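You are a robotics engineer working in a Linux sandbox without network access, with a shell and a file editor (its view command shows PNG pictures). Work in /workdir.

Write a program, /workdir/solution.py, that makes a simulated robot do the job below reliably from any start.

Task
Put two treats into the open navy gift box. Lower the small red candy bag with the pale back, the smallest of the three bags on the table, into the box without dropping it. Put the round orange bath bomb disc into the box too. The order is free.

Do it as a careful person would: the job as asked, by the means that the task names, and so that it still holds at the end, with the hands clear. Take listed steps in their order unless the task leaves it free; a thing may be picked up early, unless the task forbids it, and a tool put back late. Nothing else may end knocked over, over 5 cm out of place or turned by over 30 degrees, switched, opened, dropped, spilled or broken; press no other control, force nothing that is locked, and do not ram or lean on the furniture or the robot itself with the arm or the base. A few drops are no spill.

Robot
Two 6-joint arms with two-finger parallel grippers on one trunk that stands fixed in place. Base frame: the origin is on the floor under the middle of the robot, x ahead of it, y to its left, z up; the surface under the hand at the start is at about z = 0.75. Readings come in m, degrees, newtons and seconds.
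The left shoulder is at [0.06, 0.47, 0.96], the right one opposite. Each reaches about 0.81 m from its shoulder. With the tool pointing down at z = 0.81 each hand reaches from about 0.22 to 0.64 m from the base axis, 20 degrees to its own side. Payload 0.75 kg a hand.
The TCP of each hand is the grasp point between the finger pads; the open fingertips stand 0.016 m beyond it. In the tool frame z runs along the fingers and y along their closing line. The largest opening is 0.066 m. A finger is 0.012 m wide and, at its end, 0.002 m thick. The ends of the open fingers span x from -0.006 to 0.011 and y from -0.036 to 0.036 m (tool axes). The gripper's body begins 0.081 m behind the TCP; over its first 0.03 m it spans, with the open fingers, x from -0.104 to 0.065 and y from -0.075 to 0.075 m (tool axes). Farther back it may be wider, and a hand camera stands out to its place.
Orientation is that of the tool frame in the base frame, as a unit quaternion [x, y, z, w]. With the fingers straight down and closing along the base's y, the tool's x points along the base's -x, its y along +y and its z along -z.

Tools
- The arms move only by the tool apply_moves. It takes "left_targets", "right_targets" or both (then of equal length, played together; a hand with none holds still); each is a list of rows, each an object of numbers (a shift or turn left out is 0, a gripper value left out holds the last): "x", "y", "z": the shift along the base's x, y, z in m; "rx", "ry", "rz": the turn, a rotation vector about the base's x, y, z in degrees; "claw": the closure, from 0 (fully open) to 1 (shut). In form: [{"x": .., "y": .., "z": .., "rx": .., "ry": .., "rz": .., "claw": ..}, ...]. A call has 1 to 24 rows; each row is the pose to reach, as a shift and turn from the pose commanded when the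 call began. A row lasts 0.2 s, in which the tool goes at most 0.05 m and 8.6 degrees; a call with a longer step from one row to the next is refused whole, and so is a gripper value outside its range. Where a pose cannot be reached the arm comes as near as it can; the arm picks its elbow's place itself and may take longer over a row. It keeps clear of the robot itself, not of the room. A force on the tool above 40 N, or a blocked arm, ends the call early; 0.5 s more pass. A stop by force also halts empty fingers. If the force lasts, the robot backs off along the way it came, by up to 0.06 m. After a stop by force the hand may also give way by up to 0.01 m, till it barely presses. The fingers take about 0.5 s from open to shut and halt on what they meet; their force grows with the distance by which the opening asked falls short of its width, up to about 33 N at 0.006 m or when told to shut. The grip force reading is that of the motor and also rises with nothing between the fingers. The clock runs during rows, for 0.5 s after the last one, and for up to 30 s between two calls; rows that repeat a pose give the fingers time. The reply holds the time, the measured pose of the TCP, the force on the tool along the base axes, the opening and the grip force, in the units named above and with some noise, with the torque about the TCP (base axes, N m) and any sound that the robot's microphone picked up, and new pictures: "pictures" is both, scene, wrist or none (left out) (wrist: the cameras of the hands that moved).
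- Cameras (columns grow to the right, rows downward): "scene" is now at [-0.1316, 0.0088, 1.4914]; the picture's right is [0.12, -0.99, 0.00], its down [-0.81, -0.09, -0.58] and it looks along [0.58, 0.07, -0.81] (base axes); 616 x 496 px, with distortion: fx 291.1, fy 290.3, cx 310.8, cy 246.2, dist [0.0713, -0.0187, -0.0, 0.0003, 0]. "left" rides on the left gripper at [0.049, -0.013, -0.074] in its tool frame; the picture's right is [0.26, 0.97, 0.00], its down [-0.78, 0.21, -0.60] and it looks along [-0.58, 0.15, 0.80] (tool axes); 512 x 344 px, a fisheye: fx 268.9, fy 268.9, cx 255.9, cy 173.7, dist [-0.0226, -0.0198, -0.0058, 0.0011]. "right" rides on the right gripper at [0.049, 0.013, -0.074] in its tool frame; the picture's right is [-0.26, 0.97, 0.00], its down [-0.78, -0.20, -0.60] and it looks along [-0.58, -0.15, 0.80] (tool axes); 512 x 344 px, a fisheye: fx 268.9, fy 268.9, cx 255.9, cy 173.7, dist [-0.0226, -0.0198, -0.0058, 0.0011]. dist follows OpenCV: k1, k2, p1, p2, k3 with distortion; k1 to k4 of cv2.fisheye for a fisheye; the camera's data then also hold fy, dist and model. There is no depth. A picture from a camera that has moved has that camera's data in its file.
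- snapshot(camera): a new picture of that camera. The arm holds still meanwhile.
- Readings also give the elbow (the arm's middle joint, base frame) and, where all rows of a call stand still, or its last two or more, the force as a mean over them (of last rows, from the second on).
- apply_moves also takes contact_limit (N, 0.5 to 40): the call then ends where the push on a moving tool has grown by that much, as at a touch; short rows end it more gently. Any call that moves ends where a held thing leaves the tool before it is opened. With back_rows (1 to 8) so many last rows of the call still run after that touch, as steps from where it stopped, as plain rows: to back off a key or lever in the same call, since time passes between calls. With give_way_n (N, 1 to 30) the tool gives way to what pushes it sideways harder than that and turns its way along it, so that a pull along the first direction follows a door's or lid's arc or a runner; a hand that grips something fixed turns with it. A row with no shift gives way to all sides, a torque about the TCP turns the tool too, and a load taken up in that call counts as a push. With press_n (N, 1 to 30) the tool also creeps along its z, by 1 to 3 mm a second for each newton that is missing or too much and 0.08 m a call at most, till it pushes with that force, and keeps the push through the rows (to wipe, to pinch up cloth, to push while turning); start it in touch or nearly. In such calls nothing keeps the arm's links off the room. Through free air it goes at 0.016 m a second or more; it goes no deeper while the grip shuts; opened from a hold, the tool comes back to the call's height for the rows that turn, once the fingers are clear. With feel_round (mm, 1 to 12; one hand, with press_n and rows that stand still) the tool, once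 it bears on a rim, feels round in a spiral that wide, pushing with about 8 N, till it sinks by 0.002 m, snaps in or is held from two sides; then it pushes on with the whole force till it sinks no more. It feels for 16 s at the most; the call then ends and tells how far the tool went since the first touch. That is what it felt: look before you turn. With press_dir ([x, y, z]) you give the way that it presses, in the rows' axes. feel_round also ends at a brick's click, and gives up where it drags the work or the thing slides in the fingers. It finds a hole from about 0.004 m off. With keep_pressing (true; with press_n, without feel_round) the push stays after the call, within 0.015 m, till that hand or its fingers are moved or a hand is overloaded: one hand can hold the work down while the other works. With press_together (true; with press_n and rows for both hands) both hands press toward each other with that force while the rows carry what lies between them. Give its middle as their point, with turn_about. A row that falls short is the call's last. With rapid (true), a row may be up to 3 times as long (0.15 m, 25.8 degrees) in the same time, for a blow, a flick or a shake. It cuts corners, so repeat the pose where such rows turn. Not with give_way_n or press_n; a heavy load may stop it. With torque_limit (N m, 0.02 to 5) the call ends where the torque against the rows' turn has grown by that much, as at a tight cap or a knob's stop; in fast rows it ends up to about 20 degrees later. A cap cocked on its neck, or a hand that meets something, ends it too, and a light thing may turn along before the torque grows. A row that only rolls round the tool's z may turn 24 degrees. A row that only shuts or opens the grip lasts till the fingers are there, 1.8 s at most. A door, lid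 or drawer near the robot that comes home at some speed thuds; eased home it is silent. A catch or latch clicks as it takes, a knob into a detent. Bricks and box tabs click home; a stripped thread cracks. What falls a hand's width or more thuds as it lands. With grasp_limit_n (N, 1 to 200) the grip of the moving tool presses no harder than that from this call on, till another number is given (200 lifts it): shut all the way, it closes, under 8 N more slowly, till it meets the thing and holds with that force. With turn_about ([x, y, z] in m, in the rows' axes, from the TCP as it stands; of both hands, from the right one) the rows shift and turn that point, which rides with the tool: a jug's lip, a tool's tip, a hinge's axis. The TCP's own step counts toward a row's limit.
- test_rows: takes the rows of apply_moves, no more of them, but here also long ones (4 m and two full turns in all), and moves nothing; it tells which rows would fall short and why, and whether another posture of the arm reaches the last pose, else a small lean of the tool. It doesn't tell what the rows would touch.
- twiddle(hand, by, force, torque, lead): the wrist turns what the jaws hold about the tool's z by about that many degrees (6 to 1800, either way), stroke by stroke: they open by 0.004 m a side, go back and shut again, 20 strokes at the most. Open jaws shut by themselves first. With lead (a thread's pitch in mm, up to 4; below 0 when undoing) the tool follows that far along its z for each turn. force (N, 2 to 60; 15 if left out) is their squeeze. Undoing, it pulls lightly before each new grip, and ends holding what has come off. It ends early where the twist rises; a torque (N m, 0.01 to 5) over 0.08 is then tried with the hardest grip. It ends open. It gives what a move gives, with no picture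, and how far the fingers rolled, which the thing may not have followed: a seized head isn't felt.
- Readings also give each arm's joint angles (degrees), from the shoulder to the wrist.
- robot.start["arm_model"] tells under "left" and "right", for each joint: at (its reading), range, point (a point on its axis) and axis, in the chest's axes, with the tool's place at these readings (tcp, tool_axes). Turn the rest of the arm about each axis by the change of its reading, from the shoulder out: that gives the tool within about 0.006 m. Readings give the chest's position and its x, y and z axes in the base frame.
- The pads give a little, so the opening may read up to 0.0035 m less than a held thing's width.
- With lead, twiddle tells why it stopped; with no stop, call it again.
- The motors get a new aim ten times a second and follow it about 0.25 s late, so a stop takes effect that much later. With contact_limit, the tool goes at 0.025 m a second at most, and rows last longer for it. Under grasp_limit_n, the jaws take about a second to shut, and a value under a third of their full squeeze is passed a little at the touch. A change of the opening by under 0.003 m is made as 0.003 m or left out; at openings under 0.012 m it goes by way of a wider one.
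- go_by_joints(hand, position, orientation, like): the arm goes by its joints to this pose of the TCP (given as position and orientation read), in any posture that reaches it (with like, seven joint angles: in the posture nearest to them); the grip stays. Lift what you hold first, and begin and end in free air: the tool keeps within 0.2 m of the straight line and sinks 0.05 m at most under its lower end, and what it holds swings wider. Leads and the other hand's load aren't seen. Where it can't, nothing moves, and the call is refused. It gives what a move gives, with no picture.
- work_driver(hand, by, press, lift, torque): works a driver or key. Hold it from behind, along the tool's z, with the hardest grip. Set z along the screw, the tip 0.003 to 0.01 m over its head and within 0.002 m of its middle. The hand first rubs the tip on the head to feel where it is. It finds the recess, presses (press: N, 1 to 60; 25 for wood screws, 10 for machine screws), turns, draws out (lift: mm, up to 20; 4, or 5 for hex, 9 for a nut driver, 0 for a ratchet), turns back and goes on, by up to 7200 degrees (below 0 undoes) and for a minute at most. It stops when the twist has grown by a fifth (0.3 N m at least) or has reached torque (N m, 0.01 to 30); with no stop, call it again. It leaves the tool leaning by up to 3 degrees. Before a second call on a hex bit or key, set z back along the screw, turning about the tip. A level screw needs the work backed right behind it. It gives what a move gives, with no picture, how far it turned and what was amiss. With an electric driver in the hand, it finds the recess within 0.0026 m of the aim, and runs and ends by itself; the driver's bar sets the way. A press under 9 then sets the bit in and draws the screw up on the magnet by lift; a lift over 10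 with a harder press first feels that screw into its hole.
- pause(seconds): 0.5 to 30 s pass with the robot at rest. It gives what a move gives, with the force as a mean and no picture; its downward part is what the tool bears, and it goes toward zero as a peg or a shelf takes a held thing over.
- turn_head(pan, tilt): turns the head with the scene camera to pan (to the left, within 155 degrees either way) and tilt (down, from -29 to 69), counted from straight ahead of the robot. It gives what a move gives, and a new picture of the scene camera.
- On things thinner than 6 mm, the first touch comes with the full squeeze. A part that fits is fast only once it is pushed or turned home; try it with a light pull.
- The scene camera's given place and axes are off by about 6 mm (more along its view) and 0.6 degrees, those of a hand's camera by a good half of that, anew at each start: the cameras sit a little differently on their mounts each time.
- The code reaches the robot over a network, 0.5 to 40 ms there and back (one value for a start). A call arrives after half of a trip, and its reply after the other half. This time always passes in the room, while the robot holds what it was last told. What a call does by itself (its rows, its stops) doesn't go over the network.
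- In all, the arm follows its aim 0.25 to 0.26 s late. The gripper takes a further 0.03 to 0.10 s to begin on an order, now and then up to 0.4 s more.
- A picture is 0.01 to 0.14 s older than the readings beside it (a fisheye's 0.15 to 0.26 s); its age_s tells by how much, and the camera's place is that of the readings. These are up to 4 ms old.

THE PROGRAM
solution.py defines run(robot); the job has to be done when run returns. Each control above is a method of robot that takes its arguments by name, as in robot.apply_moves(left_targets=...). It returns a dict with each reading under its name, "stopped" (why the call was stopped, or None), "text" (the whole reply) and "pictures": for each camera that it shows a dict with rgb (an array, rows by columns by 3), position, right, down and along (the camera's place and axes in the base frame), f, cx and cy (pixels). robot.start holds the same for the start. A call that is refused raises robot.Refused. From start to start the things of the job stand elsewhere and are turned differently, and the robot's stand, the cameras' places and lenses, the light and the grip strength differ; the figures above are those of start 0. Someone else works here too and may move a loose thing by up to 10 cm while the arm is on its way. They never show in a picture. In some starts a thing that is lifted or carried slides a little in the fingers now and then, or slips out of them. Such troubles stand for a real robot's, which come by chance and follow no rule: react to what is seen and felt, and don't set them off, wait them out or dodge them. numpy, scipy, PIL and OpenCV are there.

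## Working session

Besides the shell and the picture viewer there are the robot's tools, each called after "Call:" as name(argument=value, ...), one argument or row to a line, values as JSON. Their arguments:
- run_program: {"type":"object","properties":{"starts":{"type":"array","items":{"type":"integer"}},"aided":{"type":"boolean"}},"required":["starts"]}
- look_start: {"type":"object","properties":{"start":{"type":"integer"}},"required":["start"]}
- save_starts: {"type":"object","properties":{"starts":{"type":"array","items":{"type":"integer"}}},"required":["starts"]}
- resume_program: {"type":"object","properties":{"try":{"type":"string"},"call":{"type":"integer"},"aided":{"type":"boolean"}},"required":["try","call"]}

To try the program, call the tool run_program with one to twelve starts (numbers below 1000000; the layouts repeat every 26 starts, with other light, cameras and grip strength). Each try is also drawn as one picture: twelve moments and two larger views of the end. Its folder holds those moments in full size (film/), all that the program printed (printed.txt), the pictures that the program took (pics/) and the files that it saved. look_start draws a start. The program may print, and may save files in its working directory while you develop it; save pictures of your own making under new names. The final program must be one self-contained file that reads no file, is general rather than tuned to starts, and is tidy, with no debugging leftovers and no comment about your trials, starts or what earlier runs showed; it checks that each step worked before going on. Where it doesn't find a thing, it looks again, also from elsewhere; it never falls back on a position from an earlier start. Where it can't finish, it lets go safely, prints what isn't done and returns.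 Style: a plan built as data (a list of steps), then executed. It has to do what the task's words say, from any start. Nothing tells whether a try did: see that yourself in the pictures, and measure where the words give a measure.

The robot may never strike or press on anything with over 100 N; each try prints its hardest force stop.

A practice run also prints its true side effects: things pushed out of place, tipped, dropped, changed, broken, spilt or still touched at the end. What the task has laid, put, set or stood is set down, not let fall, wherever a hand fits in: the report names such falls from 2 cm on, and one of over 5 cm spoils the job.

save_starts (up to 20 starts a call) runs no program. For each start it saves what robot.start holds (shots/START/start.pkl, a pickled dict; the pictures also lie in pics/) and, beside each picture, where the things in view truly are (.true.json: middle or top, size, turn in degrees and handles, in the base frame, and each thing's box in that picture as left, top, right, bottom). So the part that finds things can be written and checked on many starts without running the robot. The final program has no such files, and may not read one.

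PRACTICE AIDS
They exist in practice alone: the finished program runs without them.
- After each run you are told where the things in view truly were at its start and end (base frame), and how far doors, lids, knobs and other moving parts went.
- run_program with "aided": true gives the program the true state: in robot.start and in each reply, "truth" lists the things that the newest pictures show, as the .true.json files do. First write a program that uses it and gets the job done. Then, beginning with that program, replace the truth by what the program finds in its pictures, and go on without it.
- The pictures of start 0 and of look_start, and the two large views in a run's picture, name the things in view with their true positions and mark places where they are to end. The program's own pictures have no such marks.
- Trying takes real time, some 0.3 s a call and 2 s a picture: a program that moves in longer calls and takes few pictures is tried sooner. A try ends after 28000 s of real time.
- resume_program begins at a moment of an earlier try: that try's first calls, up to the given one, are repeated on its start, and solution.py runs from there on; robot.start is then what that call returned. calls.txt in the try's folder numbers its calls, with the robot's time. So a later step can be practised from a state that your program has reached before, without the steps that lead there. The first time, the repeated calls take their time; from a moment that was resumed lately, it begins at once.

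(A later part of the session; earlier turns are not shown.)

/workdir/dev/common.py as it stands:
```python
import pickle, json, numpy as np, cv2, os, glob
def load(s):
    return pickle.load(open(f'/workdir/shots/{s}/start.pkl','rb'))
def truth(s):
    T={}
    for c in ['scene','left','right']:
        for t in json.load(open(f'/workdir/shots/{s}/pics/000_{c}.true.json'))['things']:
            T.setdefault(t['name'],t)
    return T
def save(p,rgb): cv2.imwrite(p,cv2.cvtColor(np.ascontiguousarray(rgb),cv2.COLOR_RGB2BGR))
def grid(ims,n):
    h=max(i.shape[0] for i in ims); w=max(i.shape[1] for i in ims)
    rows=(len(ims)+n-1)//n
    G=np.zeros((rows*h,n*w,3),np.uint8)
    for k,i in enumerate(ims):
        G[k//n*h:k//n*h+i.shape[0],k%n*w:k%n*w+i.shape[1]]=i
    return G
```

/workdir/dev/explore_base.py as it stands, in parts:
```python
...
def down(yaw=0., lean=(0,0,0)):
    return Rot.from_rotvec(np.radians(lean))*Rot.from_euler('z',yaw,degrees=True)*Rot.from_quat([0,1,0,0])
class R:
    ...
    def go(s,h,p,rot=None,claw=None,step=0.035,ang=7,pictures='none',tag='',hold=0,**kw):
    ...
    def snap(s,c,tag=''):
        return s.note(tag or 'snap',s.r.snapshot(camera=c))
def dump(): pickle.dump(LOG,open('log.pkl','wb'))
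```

View /workdir/dev/g0.png

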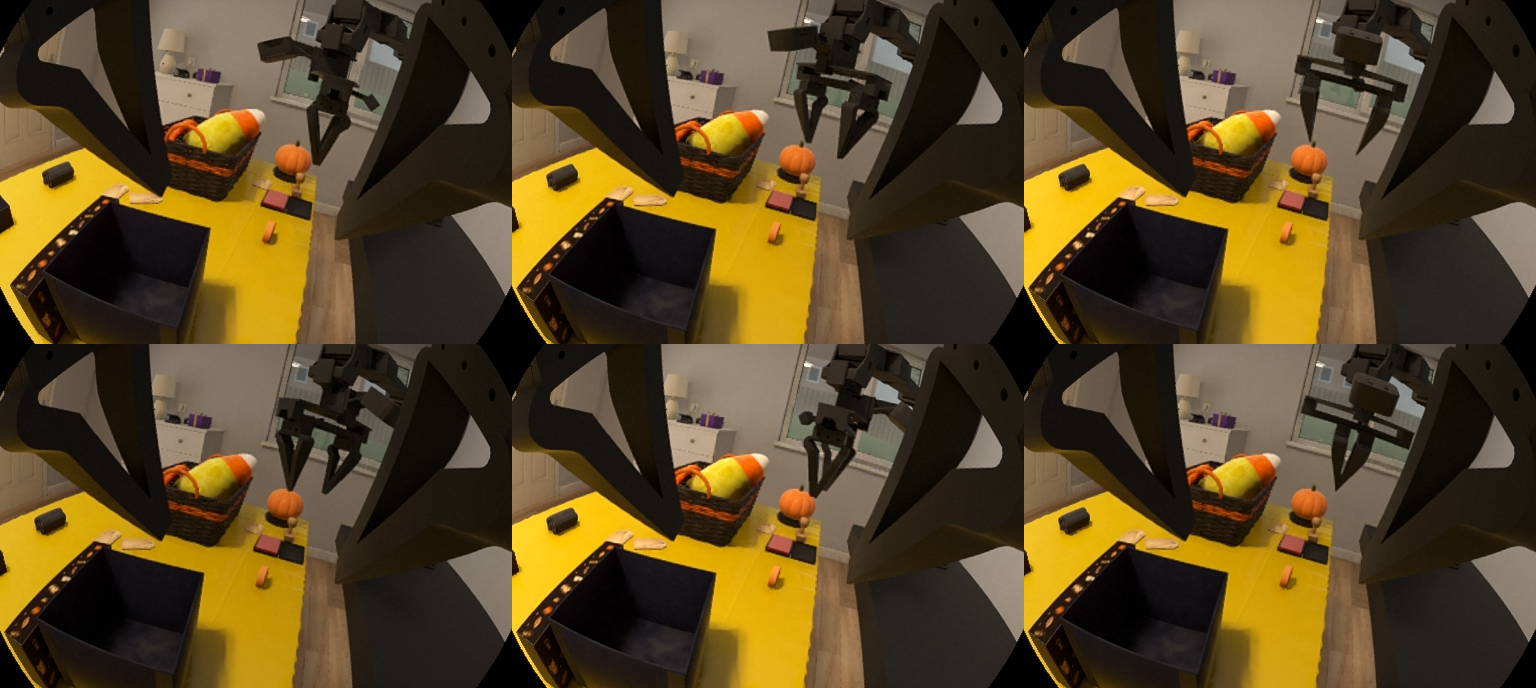

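View /workdir/dev/g1.png

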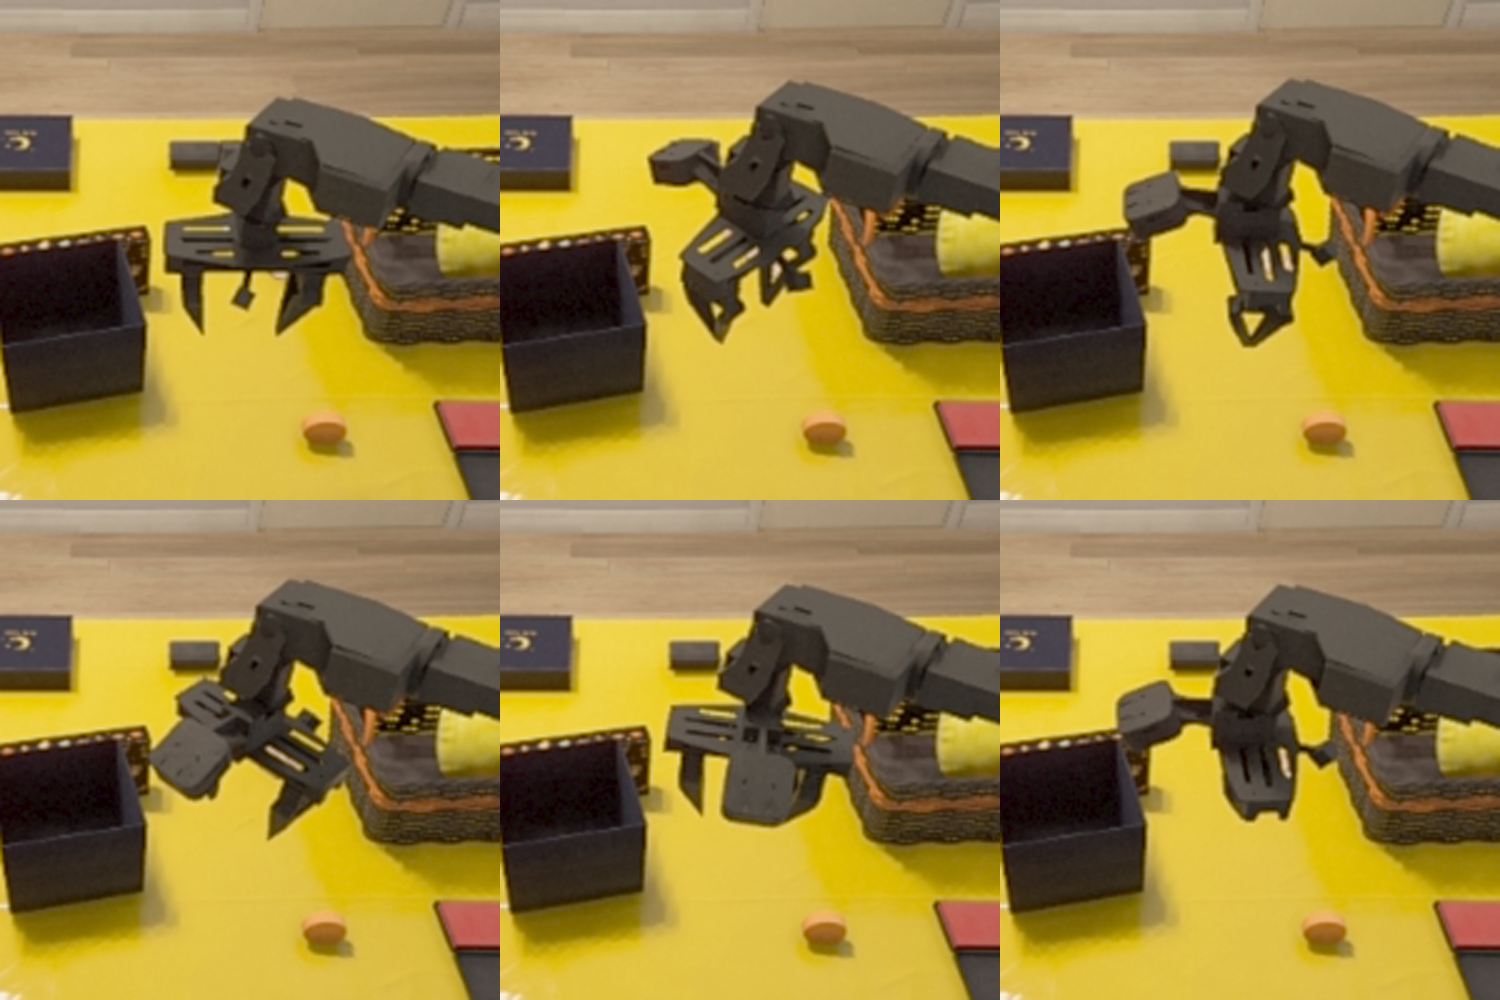

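```bash
cd /workdir/dev && cat >> common.py <<'E'
from scipy.spatial.transform import Rotation as Rot
class Cam:
    def __init__(s,p):
        s.p=p; s.rgb=p.get('rgb'); s.pos=np.array(p['position'],float)
        M=np.array([p['right'],p['down'],p['along']],float).T
        U,_,Vt=np.linalg.svd(M); s.R=U@Vt
        s.K=np.array([[p['f'],0,p['cx']],[0,p['fy'],p['cy']],[0,0,1.]]); s.D=np.array(p['dist'],float); s.fish=p['model']=='fisheye'
    def proj(s,P,R=None,pos=None):
        R=s.R if R is None else R; pos=s.pos if pos is None else pos
        q=(np.asarray(P,float)-pos)@R
        k=s.D
        if s.fish:
            r=np.hypot(q[...,0],q[...,1])+1e-12; t=np.arctan2(r,q[...,2]); t2=t*t
            g=t*(1+t2*(k[0]+t2*(k[1]+t2*(k[2]+t2*k[3]))))/r
            x,y=q[...,0]*g,q[...,1]*g
        else:
            x,y=q[...,0]/q[...,2],q[...,1]/q[...,2]; r2=x*x+y*y; g=1+r2*(k[0]+r2*(k[1]+r2*k[4]))
            x,y=x*g+2*k[2]*x*y+k[3]*(r2+2*x*x),y*g+k[2]*(r2+2*y*y)+2*k[3]*x*y
        return np.stack([s.K[0,0]*x+s.K[0,2],s.K[1,1]*y+s.K[1,2]],-1)
    def rays(s,uv):
        uv=np.asarray(uv,float).reshape(-1,1,2)
        n=(cv2.fisheye.undistortPoints(uv,s.K,s.D) if s.fish else cv2.undistortPoints(uv,s.K,s.D)).reshape(-1,2)
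        d=np.c_[n,np.ones(len(n))]; d/=np.linalg.norm(d,axis=1)[:,None]
        return d@s.R.T
def boxpts(c,yaw,size,z0=0.75):
    a=np.radians(yaw); u=np.array([np.cos(a),np.sin(a),0]); v=np.array([-np.sin(a),np.cos(a),0])
    return np.array([[c[0],c[1],z0+k*size[2]]+u*i*size[0]/2+v*j*size[1]/2 for k in (0,1) for i,j in ((-1,-1),(1,-1),(1,1),(-1,1))])
EDGES=[(0,1),(1,2),(2,3),(3,0),(4,5),(5,6),(6,7),(7,4),(0,4),(1,5),(2,6),(3,7)]
def drawbox(im,cam,P,col=(0,255,0),sc=1,off=(0,0),**kw):
    for a,b in EDGES:
        q=(cam.proj(np.linspace(P[a],P[b],12),**kw)-off+0.5)*sc-0.5
        cv2.polylines(im,[np.round(q*16).astype(np.int32)],False,col,1,cv2.LINE_AA,4)
def gamma(im,g=0.6): return (255*(im/255.)**g).astype(np.uint8)
E
python3 -c "
from common import *
for s in range(26):
    T=truth(s)
    f=lambda n:'%.2f/%.2f'%tuple(np.hypot(T[n]['centre'][0]-0.06,T[n]['centre'][1]-y) for y in (0.47,-0.47))
    print(s,'L/R reach: box',f('navy gift box'),'bag',f('candy bag'),'disc',f('bath bomb disc'))
"
cd .. ; cat dev/explore_base.py > solution.py; cat >> solution.py <<'E'
def run(robot):
    r=R(robot)
    T={t['name']:t for t in robot.start['truth']}
    try:
        r.go('right',[0.30,-0.10,1.0],down(0))
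        r.go('left',[0.30,0.13,1.10],down(-90,(-35,0,0)))
        r.go('left',[0.30,0.04,0.99],down(-90,(-45,0,0)),pictures='wrist',tag='g0')
        for yaw,claw in ((0,0),(90,0),(170,0),(90,1),(-90,1),(-90,0)):
            if yaw==-90 and claw==1: r.go('right',[0.30,-0.10,1.0],down(0))
            r.go('right',[0.30,-0.10,0.97],down(yaw),claw=claw,hold=3,tag='r');r.go('right',[0.30,-0.10,0.97],down(yaw),hold=3,tag='r'); rep=r.snap('left','gl%d'%yaw)
        r.go('right',[0.30,-0.20,1.05],down(0))
        r.go('left',[0.30,0.13,1.10],down(-90,(-35,0,0)))
        r.go('left',[0.36,0.28,1.10],down(0))
        b=np.array(T['candy bag']['centre']); a=T['candy bag']['yaw']
        for z,yaw in ((1.02,a),(0.95,a),(0.97,a-90),(0.97,a+60)):
            r.go('left',[b[0],b[1],z],down(yaw),pictures='wrist',tag='bag')
        r.go('left',[0.45,0.10,1.0],down(12),pictures='wrist',tag='box')
        r.go('left',[0.47,0.08,0.92],down(12),pictures='wrist',tag='box')
        r.go('left',[0.40,0.2,1.05],down(12))
        b=np.array(T['bath bomb disc']['centre']); a=T['bath bomb disc']['yaw']+180
        for z,yaw in ((0.9,a),(0.83,a),(0.83,a-90),(0.83,a-45)):
            r.go('right',[b[0],b[1],z],down(yaw),pictures='wrist',tag='disc')
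    finally: dump()
E
```

```text
0 L/R reach: box 0.60/0.68 bag 0.37/0.83 disc 0.79/0.37
1 L/R reach: box 0.59/0.56 bag 0.40/0.82 disc 0.72/0.38
2 L/R reach: box 0.58/0.63 bag 0.35/0.80 disc 0.79/0.35
3 L/R reach: box 0.60/0.64 bag 0.39/0.70 disc 0.81/0.49
4 L/R reach: box 0.56/0.69 bag 0.32/0.81 disc 0.72/0.51
5 L/R reach: box 0.58/0.70 bag 0.46/0.95 disc 0.78/0.52
6 L/R reach: box 0.49/0.78 bag 0.30/0.94 disc 0.70/0.62
7 L/R reach: box 0.69/0.60 bag 0.48/0.85 disc 0.75/0.41
8 L/R reach: box 0.61/0.58 bag 0.37/0.76 disc 0.74/0.38
9 L/R reach: box 0.71/0.61 bag 0.41/0.73 disc 0.76/0.33
10 L/R reach: box 0.70/0.74 bag 0.39/0.87 disc 0.78/0.45
11 L/R reach: box 0.55/0.70 bag 0.47/0.81 disc 0.76/0.58
12 L/R reach: box 0.59/0.56 bag 0.42/0.80 disc 0.70/0.40
13 L/R reach: box 0.57/0.63 bag 0.31/0.90 disc 0.69/0.50
14 L/R reach: box 0.60/0.57 bag 0.42/0.78 disc 0.83/0.37
15 L/R reach: box 0.59/0.64 bag 0.31/0.83 disc 0.69/0.45
16 L/R reach: box 0.67/0.72 bag 0.43/0.84 disc 0.79/0.60
17 L/R reach: box 0.57/0.75 bag 0.32/0.93 disc 0.72/0.66
18 L/R reach: box 0.68/0.73 bag 0.54/0.92 disc 0.70/0.49
19 L/R reach: box 0.68/0.67 bag 0.46/0.87 disc 0.81/0.40
20 L/R reach: box 0.66/0.69 bag 0.41/0.76 disc 0.75/0.45
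21 L/R reach: box 0.64/0.53 bag 0.41/0.81 disc 0.86/0.30
22 L/R reach: box 0.57/0.67 bag 0.36/0.81 disc 0.60/0.54
23 L/R reach: box 0.69/0.59 bag 0.50/0.83 disc 0.82/0.50
24 L/R reach: box 0.59/0.64 bag 0.41/0.90 disc 0.64/0.46
25 L/R reach: box 0.57/0.75 bag 0.39/0.82 disc 0.77/0.51
```

Call:
run_program(
  starts=[0],
  aided=true,
)

```text
start 0: the program ran to its end; ended at 68 s after 37 calls; force stops 0; side effects: none; picture: runs/004_start0/film.png
truly, at the start (base frame, m): candy bag middle [0.384, 0.299, 0.835], turned 25.0 degrees; navy gift box middle [0.494, 0.051, 0.816], turned 102.0 degrees; bath bomb disc middle [0.368, -0.259, 0.773], turned -93.0 degrees; bath bomb box flap middle [0.577, 0.189, 0.803], turned to 0.0 degrees (shut 0.0, open 150.0); pouch of crispy chocolates middle [0.55, 0.465, 0.845], turned 78.0 degrees; black bath bomb box middle [0.602, 0.065, 0.804], turned 101.0 degrees; pouch of peanut butter cups middle [0.695, 0.375, 0.847], turned 68.0 degrees
truly, at the end (base frame, m): candy bag middle [0.384, 0.299, 0.835], turned 25.0 degrees; navy gift box middle [0.446, 0.137, 0.816], turned 101.0 degrees; bath bomb disc middle [0.368, -0.259, 0.773], turned -93.0 degrees; ink pad middle [0.384, -0.46, 0.757], turned 90.0 degrees; ink pad lid middle [0.312, -0.46, 0.753], turned to 180.0 degrees (shut 0.0, open 180.0); bath bomb box flap middle [0.577, 0.189, 0.803], turned to 0.0 degrees (shut 0.0, open 150.0); boo stamp middle [0.335, -0.56, 0.786], turned 100.0 degrees; wooden gift tag middle [0.68, -0.25, 0.752], turned 40.0 degrees; wooden gift tag middle [0.445, -0.565, 0.752], turned 84.0 degrees; black bath bomb box middle [0.602, 0.065, 0.804], turned 101.0 degrees; pouch of crispy chocolates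 middle [0.55, 0.465, 0.845], turned 78.0 degrees; boo basket middle [0.635, -0.51, 0.846], turned 93.0 degrees; wooden gift tag middle [0.76, -0.225, 0.752], turned 98.0 degrees; pouch of peanut butter cups middle [0.695, 0.375, 0.847], turned 68.0 degrees; candy corn plush toy middle [0.695, -0.54, 0.843]; pumpkin lamp middle [0.375, -0.7, 0.824], turned 90.0 degrees
truly, parts that move: bath bomb box flap turns from 0 (shut) to 150 (open) degrees: 0 at the start, 0 to 0 on the way, 0 at the end; ink pad lid turns from 0 (shut) to 180 (open) degrees: 180 at the start, 180 to 180 on the way, 180 at the end
] F [9.7, 17.6, 2.9] w 0.0659 0.0 t 1.3
 left err [ 0.   0.9 -2.5] [ 0.5  1.4 -0. ] F [3.7, -3.9, 3.9] w 0.0659 0.0 t 4.7
g0 left err [2.  3.2 9.4] [-0.7 -0.9 -0.2] F [2.2, -0.5, 6.5] w 0.0659 0.2 t 6.4
r right err [0.5 0.7 5.2] [ 0.2 -0.2 -0.2] F [8.2, 12.2, 3.3] w 0.0659 0.0 t 7.7
r right err [-0.5 -0.4  0.7] [ 0.1 -0.1 -0.1] F [7.4, 12.6, 3.4] w 0.0659 0.0 t 9.0
r right err [-1.4 -2.2  8.6] [ 0.4  2.  -0.2] F [-8.7, -12.9, -5.5] w 0.0659 0.0 t 12.7
r right err [3.  0.1 4.8] [ 0.4 -0.1  0.4] F [1.1, 0.6, 6.6] w 0.0659 0.0 t 14.0
r right err [-0.7  0.7 -2.6] [ 0.   0.2 -0.3] F [-4.0, -5.1, 1.3] w 0.0659 0.0 t 17.6
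r right err [-1.2 -0.1 -2.9] [-0.2  0.4  0.2] F [0.4, 1.9, 2.3] w 0.0659 0.0 t 18.9
r right err [-0.2 -1.4  0. ] [-0.9  0.1  0.3] F [-4.8, -8.1, -1.5] w 0.0 25.3 t 22.4
r right err [ 0.4  0.6 -0.1] [-0.4 -0.2 -0.2] F [-1.7, -0.1, 1.4] w 0.0 26.0 t 23.7
 right err [ 0.7  0.3 -4.6] [-1.7 -0.1 -0.1] F [-5.3, -9.1, -6.7] w 0.0 25.7 t 26.9
r right err [-0.2  0.1  7.2] [-1.5 -0.8 -0. ] F [2.9, 1.7, 5.0] w 0.0 25.6 t 30.6
r right err [-1.9  0.2 -3.1] [-0.6 -0.  -0. ] F [4.4, 6.3, 4.1] w 0.0 25.8 t 31.9
r right err [-0.2 -0.1 -3.2] [-0.2  0.3  0.1] F [3.9, 6.2, 2.5] w 0.0659 0.1 t 33.2
r right err [ 0.6 -0.6 -2.9] [-0.2  0.3  0.1] F [-4.7, -5.2, -6.9] w 0.0659 0.1 t 34.5
 right err [ 3.3  5.6 -0.7] [-0.3  2.9 -0.5] F [6.2, 6.5, -4.2] w 0.0659 0.1 t 37.7
 left err [ -1.4  -8.2 -12.9] [0.8 1.4 0.1] F [-0.1, -1.9, -8.4] w 0.0659 0.1 t 39.0
 left err [ 0.1  2.8 13.7] [ 1.6 -1.3 -1.8] F [-12.2, 7.4, -10.9] w 0.0659 0.1 t 42.3
bag left err [1.  2.7 5.6] [ 0.3 -0.4  0.3] F [0.8, -1.2, 6.2] w 0.0659 0.1 t 43.6
bag left err [2.9 0.1 2.3] [ 0.1 -0.3  0.4] F [2.1, -0.3, 6.6] w 0.0659 0.0 t 44.7
bag left err [ -5.9   1.2 -17.7] [1.2 2.1 0.4] F [-1.1, 1.7, -8.0] w 0.0659 0.1 t 47.9
bag left err [ 0.1 -1.7  7.9] [ 2.4  2.  -0.8] F [-10.3, 4.1, -6.1] w 0.0659 0.2 t 53.4
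box left err [ 0.5  2.6 -1.3] [-0.3  1.   0.7] F [-21.0, 20.0, -8.7] w 0.0659 0.0 t 56.1
box left err [-1.9  1.9  1.4] [0.1 0.4 0.2] F [-17.3, 18.1, -1.6] w 0.0659 0.0 t 57.2
 left err [  7.8 -10.3  -9.7] [ 0.4  0.7 -0.3] F [16.2, -13.5, 4.4] w 0.0659 0.0 t 59.0
disc right err [-2.7 -1.3 11.8] [1.  1.6 0.1] F [0.0, 1.2, 6.8] w 0.0659 0.1 t 62.1
disc right err [-2.4 -2.   1.4] [0.2 0.2 0.1] F [2.6, 0.1, 6.5] w 0.0659 0.0 t 63.2
disc right err [ 0.3 -1.1 -6.2] [-0.8  0.4  0.1] F [-11.1, -7.4, 1.1] w 0.0659 0.0 t 66.3
disc right err [-0.6  0.3 -6. ] [-0.   1.1 -0.2] F [2.6, 2.7, -4.6] w 0.0659 0.1 t 68.2
```

```bash
cd /workdir/dev; python3 -c "
from common import *
L=pickle.load(open('../runs/004_start0/log.pkl','rb'))
ims=[];ims2=[]
for t,r in L:
    b=[x['centre'] for x in r.get('truth',[]) if x['name']=='navy gift box']
    if r.get('pictures'): print(t,r.get('clock'),b,r.get('left_position'))
    for c,p in r.get('pictures',{}).items():
        if t.startswith('gl'): ims.append(gamma(p['rgb'][::-1,::-1],0.55))
        elif t in('bag','box','disc'): ims2.append(p['rgb'][::-1,::-1])
save('g0.png',grid(ims,3));save('g1.png',grid(ims2,4))
"
```

```text
start 0.0 [[0.494, 0.051, 0.816]] [0.3489, 0.2315, 1.0683]
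g0 6.4 [[0.494, 0.051, 0.816]] [0.302, 0.0432, 0.9994]
gl0 None [[0.494, 0.051, 0.816]] None
gl90 None [[0.494, 0.051, 0.816]] None
gl170 None [[0.494, 0.051, 0.816]] None
gl90 None [[0.494, 0.051, 0.816]] None
gl-90 None [[0.494, 0.051, 0.816]] None
gl-90 None [[0.494, 0.051, 0.816]] None
bag 43.6 [[0.494, 0.051, 0.816]] [0.385, 0.3017, 1.0256]
bag 44.7 [[0.494, 0.051, 0.816]] [0.3869, 0.2991, 0.9523]
bag 47.9 [[0.494, 0.051, 0.816]] [0.3781, 0.3002, 0.9523]
bag 53.4 [[0.494, 0.051, 0.816]] [0.3841, 0.2973, 0.9779]
box 56.1 [[0.494, 0.051, 0.816]] [0.4505, 0.1026, 0.9987]
box 57.2 [[0.483, 0.071, 0.816]] [0.4681, 0.0819, 0.9214]
disc 62.1 [[0.446, 0.137, 0.816]] [0.4072, 0.191, 1.0404]
disc 63.2 [[0.446, 0.137, 0.816]] [0.4071, 0.1912, 1.0405]
disc 66.3 [[0.446, 0.137, 0.816]] [0.4065, 0.1916, 1.0405]
disc 68.2 [[0.446, 0.137, 0.816]] [0.4063, 0.1919, 1.0408]
```

View /workdir/dev/g0.png

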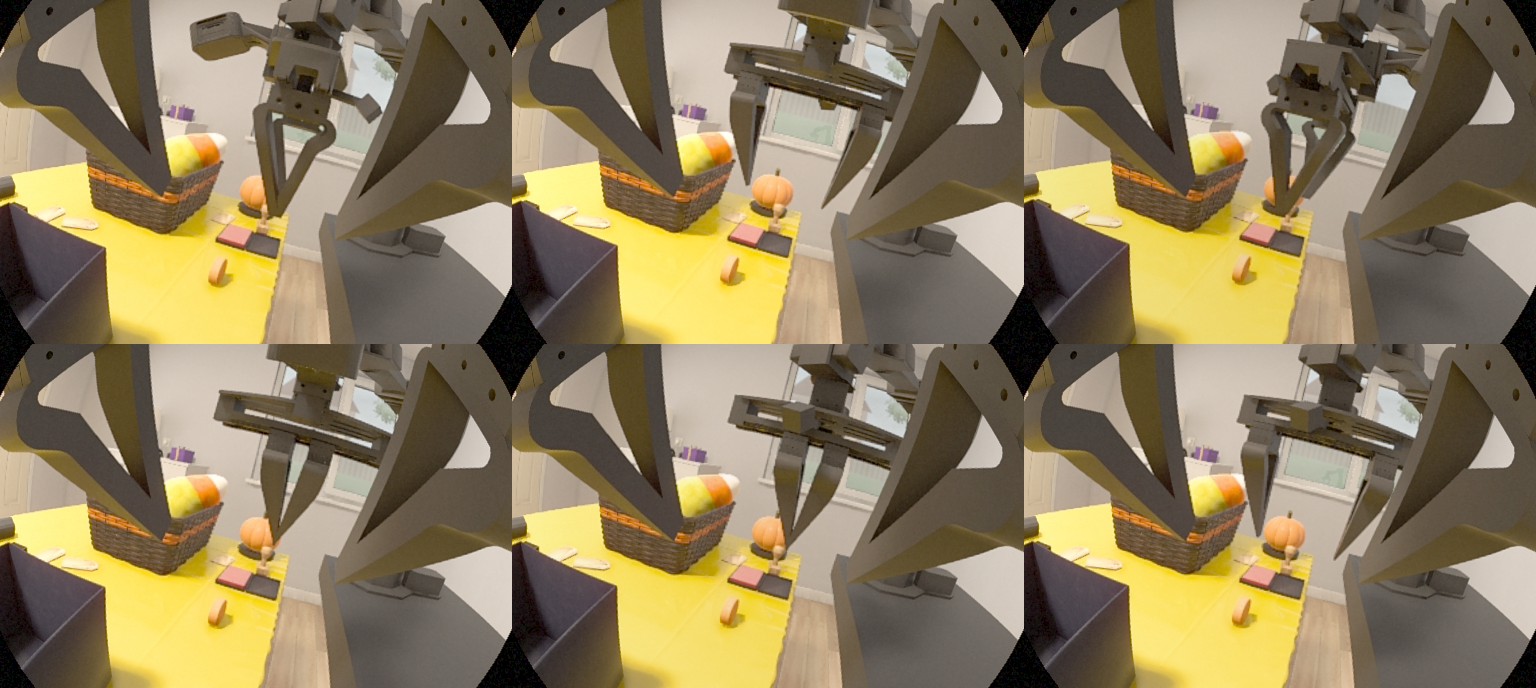

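View /workdir/dev/g1.png

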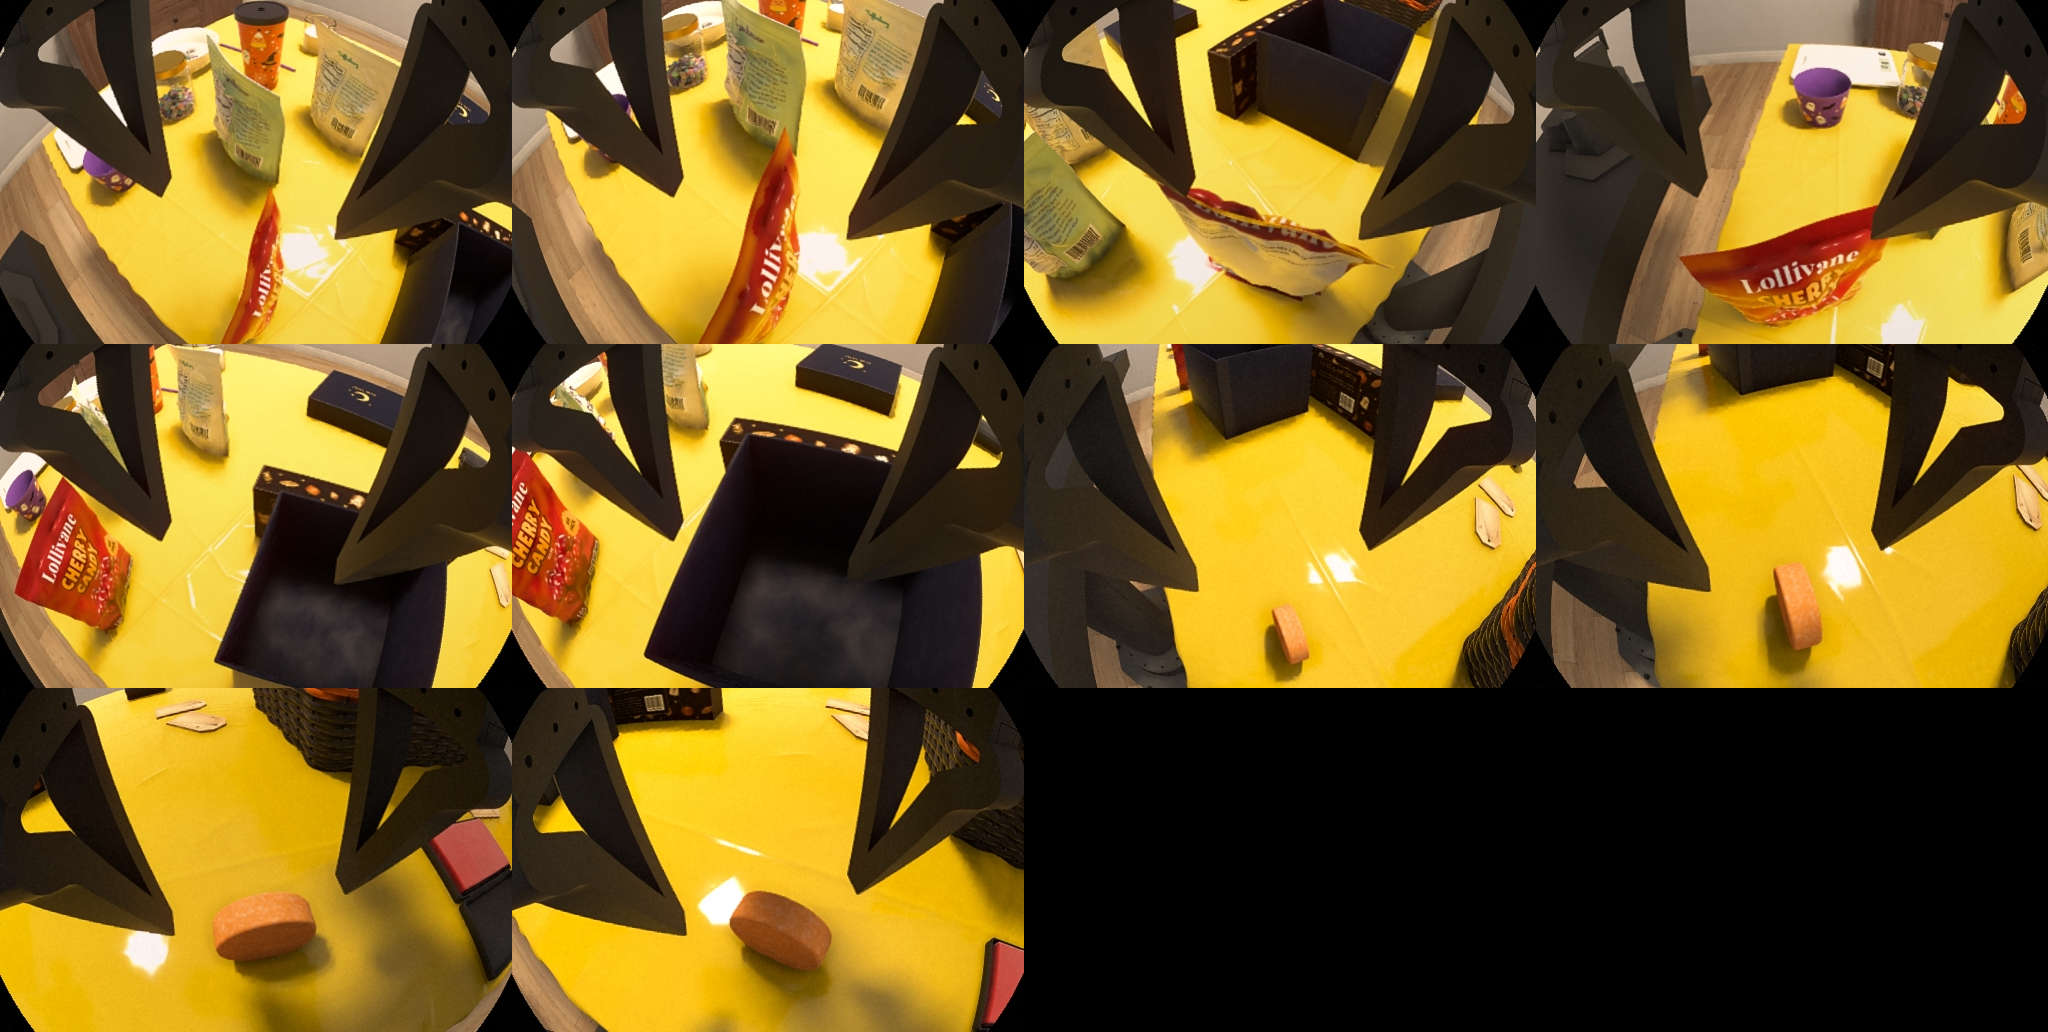

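```bash
cd /workdir/dev; cat > fingers.py <<'E'
from common import *
ims=[]
for h in ('left','right'):
    A=np.array([cv2.GaussianBlur(load(s)['pictures'][h]['rgb'],(0,0),0.7).max(2) for s in range(26)]).astype(float)
    m=(A<95).mean(0)
    im=cv2.cvtColor((255*(1-m)).astype(np.uint8),cv2.COLOR_GRAY2RGB)
    im=cv2.resize(im,None,fx=2,fy=2)
    S=load(0); cam=Cam(S['pictures'][h]); R=Rot.from_quat(S[h+'_orientation']); p=np.array(S[h+'_position'])
    print(h,np.round(R.inv().apply(cam.pos-p),4),np.round(R.inv().as_matrix()@cam.R,4).T)
    for x in(-0.006,0.011):
        for y in(-0.036,-0.033,0.033,0.036):
            q=cam.proj(p+R.apply([x,y,0.016]))*2+0.5
            cv2.circle(im,tuple(np.round(q).astype(int)),2,(255,0,0),-1)
    ims.append(im)
    for s in range(0,26,6):
        S=load(s); cam=Cam(S['pictures'][h]); R=Rot.from_quat(S[h+'_orientation']); p=np.array(S[h+'_position'])
        print(s,np.round(R.inv().apply(cam.pos-p),4),np.round((R.inv().as_matrix()@cam.R)[:,2],3),cam.K[0],cam.K[1,1:],cam.D,S['pictures']['scene']['f'],S['pictures']['scene']['dist'],S['pictures'][h]['rgb'].shape)
save('g0.png',grid(ims,2))
L=pickle.load(open('../runs/004_start0/log.pkl','rb'))
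P=[r['pictures']['left']['rgb'] for t,r in L if t.startswith('gl')]
save('g1.png',grid([cv2.resize(gamma(P[i][::-1,::-1][0:230,180:410],0.55),None,fx=3,fy=3,interpolation=cv2.INTER_CUBIC) for i in (0,1,4)],3))
E
python3 fingers.py
```

```text
left [ 0.0478 -0.013  -0.0747] [[ 2.556e-01  9.668e-01 -9.000e-04]
 [-7.765e-01  2.048e-01 -5.959e-01]
 [-5.759e-01  1.530e-01  8.031e-01]]
0 [ 0.0478 -0.013  -0.0747] [-0.576  0.153  0.803] [268.9   0.  255.9] [268.9 173.7] [-0.0226 -0.0198 -0.0058  0.0011] 291.1 [ 0.0713 -0.0187 -0.      0.0003  0.    ] (344, 512, 3)
6 [ 0.0497 -0.0131 -0.0746] [-0.577  0.155  0.802] [268.9   0.  255.9] [268.9 173.7] [-0.0226 -0.0198 -0.0058  0.0011] 235.5 [ 0.0713 -0.0187 -0.      0.0003  0.    ] (344, 512, 3)
12 [ 0.0477 -0.0132 -0.0746] [-0.578  0.15   0.802] [268.9   0.  255.9] [268.9 173.7] [-0.0226 -0.0198 -0.0058  0.0011] 234.1 [ 0.0713 -0.0187 -0.      0.0003  0.    ] (344, 512, 3)
18 [ 0.0484 -0.0142 -0.0749] [-0.574  0.153  0.804] [268.9   0.  255.9] [268.9 173.7] [-0.0226 -0.0198 -0.0058  0.0011] 267.9 [ 0.0713 -0.0187 -0.      0.0003  0.    ] (344, 512, 3)
24 [ 0.0487 -0.0137 -0.0746] [-0.576  0.152  0.803] [268.9   0.  255.9] [268.9 173.7] [-0.0226 -0.0198 -0.0058  0.0011] 247.8 [ 0.0713 -0.0187 -0.      0.0003  0.    ] (344, 512, 3)
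right [ 0.0492  0.0127 -0.0736] [[-0.2564  0.9666  0.0012]
 [-0.7755 -0.2049 -0.5971]
 [-0.5769 -0.154   0.8022]]
0 [ 0.0492  0.0127 -0.0736] [-0.577 -0.154  0.802] [268.9   0.  255.9] [268.9 173.7] [-0.0226 -0.0198 -0.0058  0.0011] 291.1 [ 0.0713 -0.0187 -0.      0.0003  0.    ] (344, 512, 3)
6 [ 0.0479  0.0129 -0.0735] [-0.575 -0.152  0.804] [268.9   0.  255.9] [268.9 173.7] [-0.0226 -0.0198 -0.0058  0.0011] 235.5 [ 0.0713 -0.0187 -0.      0.0003  0.    ] (344, 512, 3)
12 [ 0.0489  0.0134 -0.0736] [-0.576 -0.155  0.803] [268.9   0.  255.9] [268.9 173.7] [-0.0226 -0.0198 -0.0058  0.0011] 234.1 [ 0.0713 -0.0187 -0.      0.0003  0.    ] (344, 512, 3)
18 [ 0.0482  0.0134 -0.0732] [-0.576 -0.154  0.803] [268.9   0.  255.9] [268.9 173.7] [-0.0226 -0.0198 -0.0058  0.0011] 267.9 [ 0.0713 -0.0187 -0.      0.0003  0.    ] (344, 512, 3)
24 [ 0.0485  0.0134 -0.0735] [-0.574 -0.153  0.804] [268.9   0.  255.9] [268.9 173.7] [-0.0226 -0.0198 -0.0058  0.0011] 247.8 [ 0.0713 -0.0187 -0.      0.0003  0.    ] (344, 512, 3)
```

View /workdir/dev/g0.png

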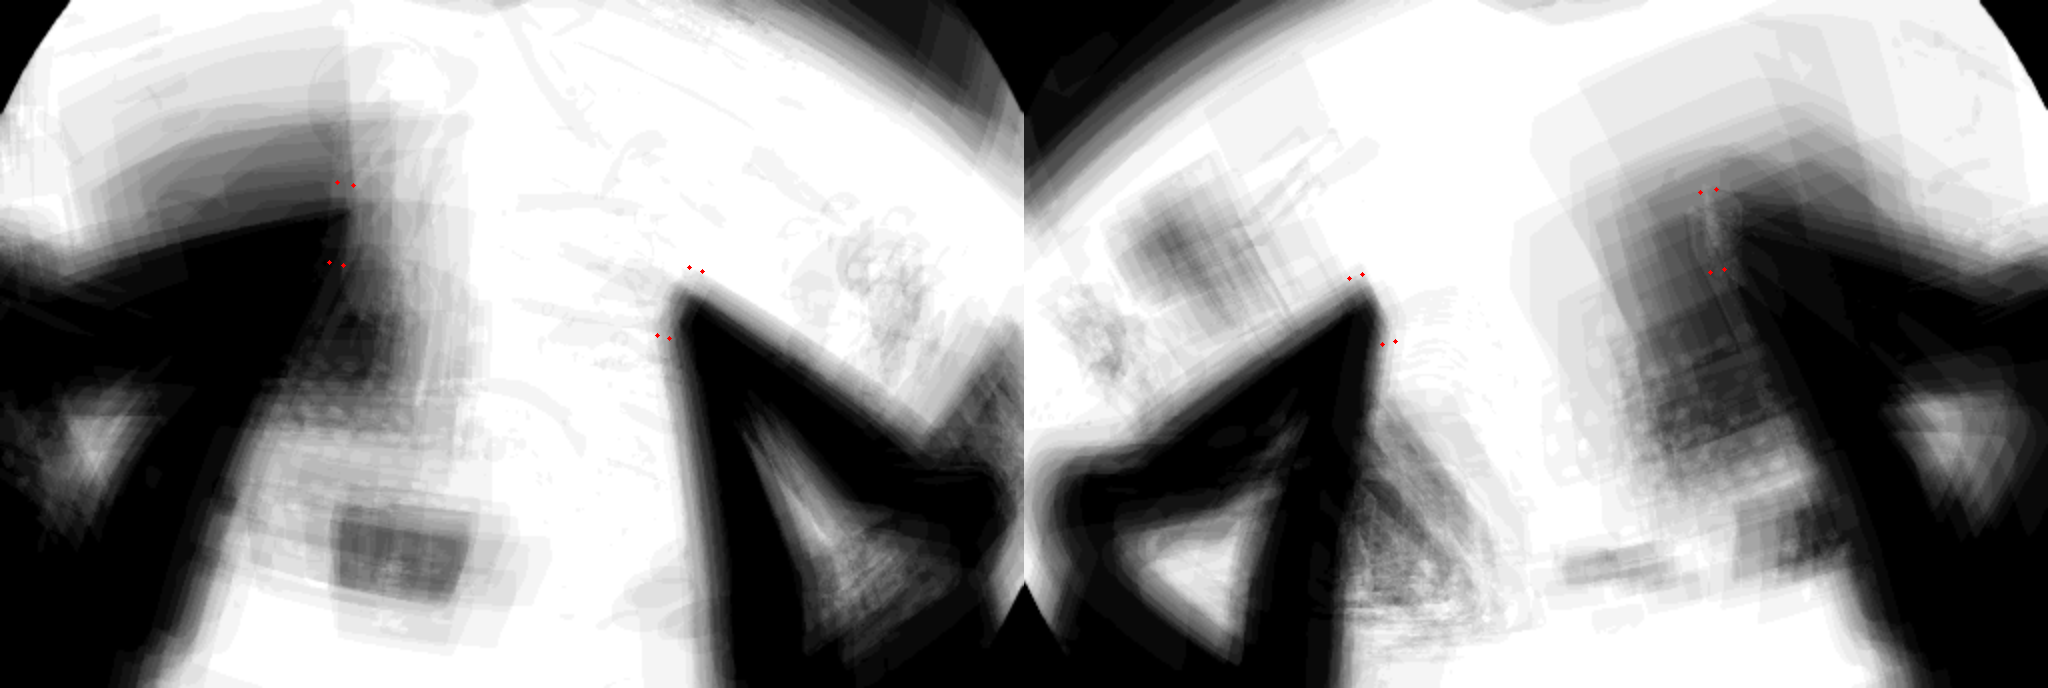

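View /workdir/dev/g1.png

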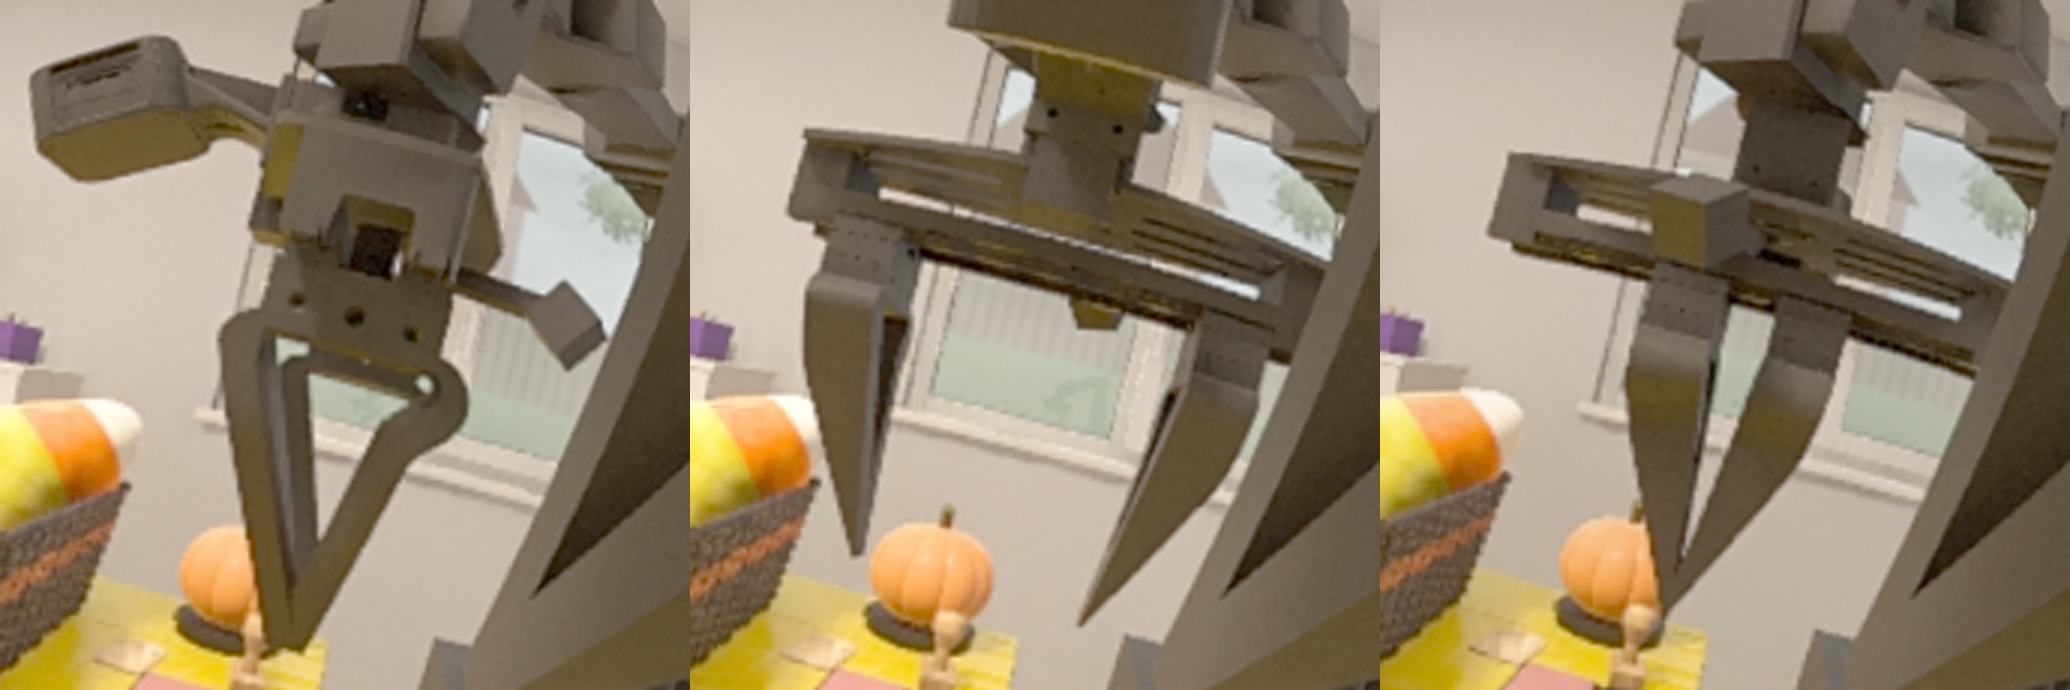

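```bash
cd /workdir/dev; cat > geo.py <<'E'
from common import *
from scipy.optimize import least_squares
L=pickle.load(open('../runs/004_start0/log.pkl','rb'))
V=[];last=None
for t,r in L:
    if 'right_position' in r: last=r
    if t.startswith('gl'): V.append((Cam(r['pictures']['left']),np.array(last['right_position']),Rot.from_quat(last['right_orientation'])))
def uv(px,k): # from zoomed picture
    x=(px[0]-690*k+0.5)/3-0.5+180; y=(px[1]+0.5)/3-0.5
    return np.array([511-x,343-y])
def hit(v,px,k,axis,val,corr=None):
    cam,p,R=V[v]; d=R.inv().apply(cam.rays(uv(px,k))[0]); o=R.inv().apply(cam.pos-p)
    if corr is not None: o=o+corr
    return o+d*(val-o[axis])/d[axis]
print('side view')
c=np.array([0.0025,0.034,0.016])-hit(0,(287,650),0,1,0.034); print(c)
for n,px,y in [('tipL',(268,645),.034),('tipR',(303,650),.034),('fing -x',(220,330),.058),('fing +x',(467,400),.058),('fing knee',(420,455),.056),('carr -x',(262,305),.058),('carr +x',(445,350),.058),('rail end bl',(283,230),.075),('rail end br',(458,262),.075),('rail end tl',(305,115),.075),('rail end tr',(478,155),.075),('rail mid -x',(250,238),.02),('rail mid +x',(500,262),.02),('d405 out low',(35,150),.018),('d405 low far',(90,182),-.018),('d405 in low',(195,108),.018),('d405 in far',(210,150),-.018),('d405 top',(165,35),.018),('d405 top out',(30,75),.018),('brack',(262,150),0),('fish low',(568,370),.015),('fish out',(607,335),.015),('fish top',(567,282),.02),('fish in',(528,318),.02),('stalk',(460,282),.013)]:
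    print(n,np.round(hit(0,px,0,1,y,c),3))
print('front view')
c=np.array([0.0,0.034,0.016]); a=hit(1,(857,555),1,0,0.0); b=hit(1,(1082,625),1,0,0.0); print(a,b); c=np.array([0,0,0.016])-(a+b)/2
for n,px,x in [('rail l low',(790,215),-.02),('rail l top',(805,130),-.02),('f out',(805,290),-.022),('f in',(880,285),-.022),('f knee',(808,400),-.016),('f in knee',(875,400),-.016),('d405',(950,28),-.1015),('d405',(1212,85),-.1015)]:
    print(n,np.round(hit(1,px,1,0,x,c),3))
E
python3 geo.py
```

```text
side view
[ 0.0009142   0.         -0.00140079]
tipL [-0.003  0.034  0.016]
tipR [0.006 0.034 0.015]
fing -x [-0.024  0.058 -0.058]
fing +x [ 0.031  0.058 -0.053]
fing knee [ 0.024  0.056 -0.04 ]
carr -x [-0.016  0.058 -0.065]
carr +x [ 0.025  0.058 -0.063]
rail end bl [-0.011  0.075 -0.079]
rail end br [ 0.023  0.075 -0.079]
rail end tl [-0.011  0.075 -0.104]
rail end tr [ 0.024  0.075 -0.102]
rail mid -x [-0.028  0.02  -0.087]
rail mid +x [ 0.039  0.02  -0.093]
d405 out low [-0.097  0.018 -0.108]
d405 low far [-0.092 -0.018 -0.108]
d405 in low [-0.05   0.018 -0.124]
d405 in far [-0.053 -0.018 -0.123]
d405 top [-0.064  0.018 -0.148]
d405 top out [-0.105  0.018 -0.133]
brack [-0.033  0.    -0.119]
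fish low [ 0.063  0.015 -0.069]
fish out [ 0.072  0.015 -0.081]
fish top [ 0.058  0.02  -0.092]
fish in [ 0.048  0.02  -0.08 ]
stalk [ 0.029  0.013 -0.087]
front view
[ 0.         -0.03648768  0.01303699] [0.         0.03305626 0.01995859]
rail l low [-0.02  -0.066 -0.082]
rail l top [-0.02  -0.067 -0.107]
f out [-0.022 -0.057 -0.061]
f in [-0.022 -0.037 -0.065]
f knee [-0.016 -0.053 -0.031]
f in knee [-0.016 -0.034 -0.034]
d405 [-0.102 -0.014 -0.103]
d405 [-0.102  0.032 -0.1  ]
```

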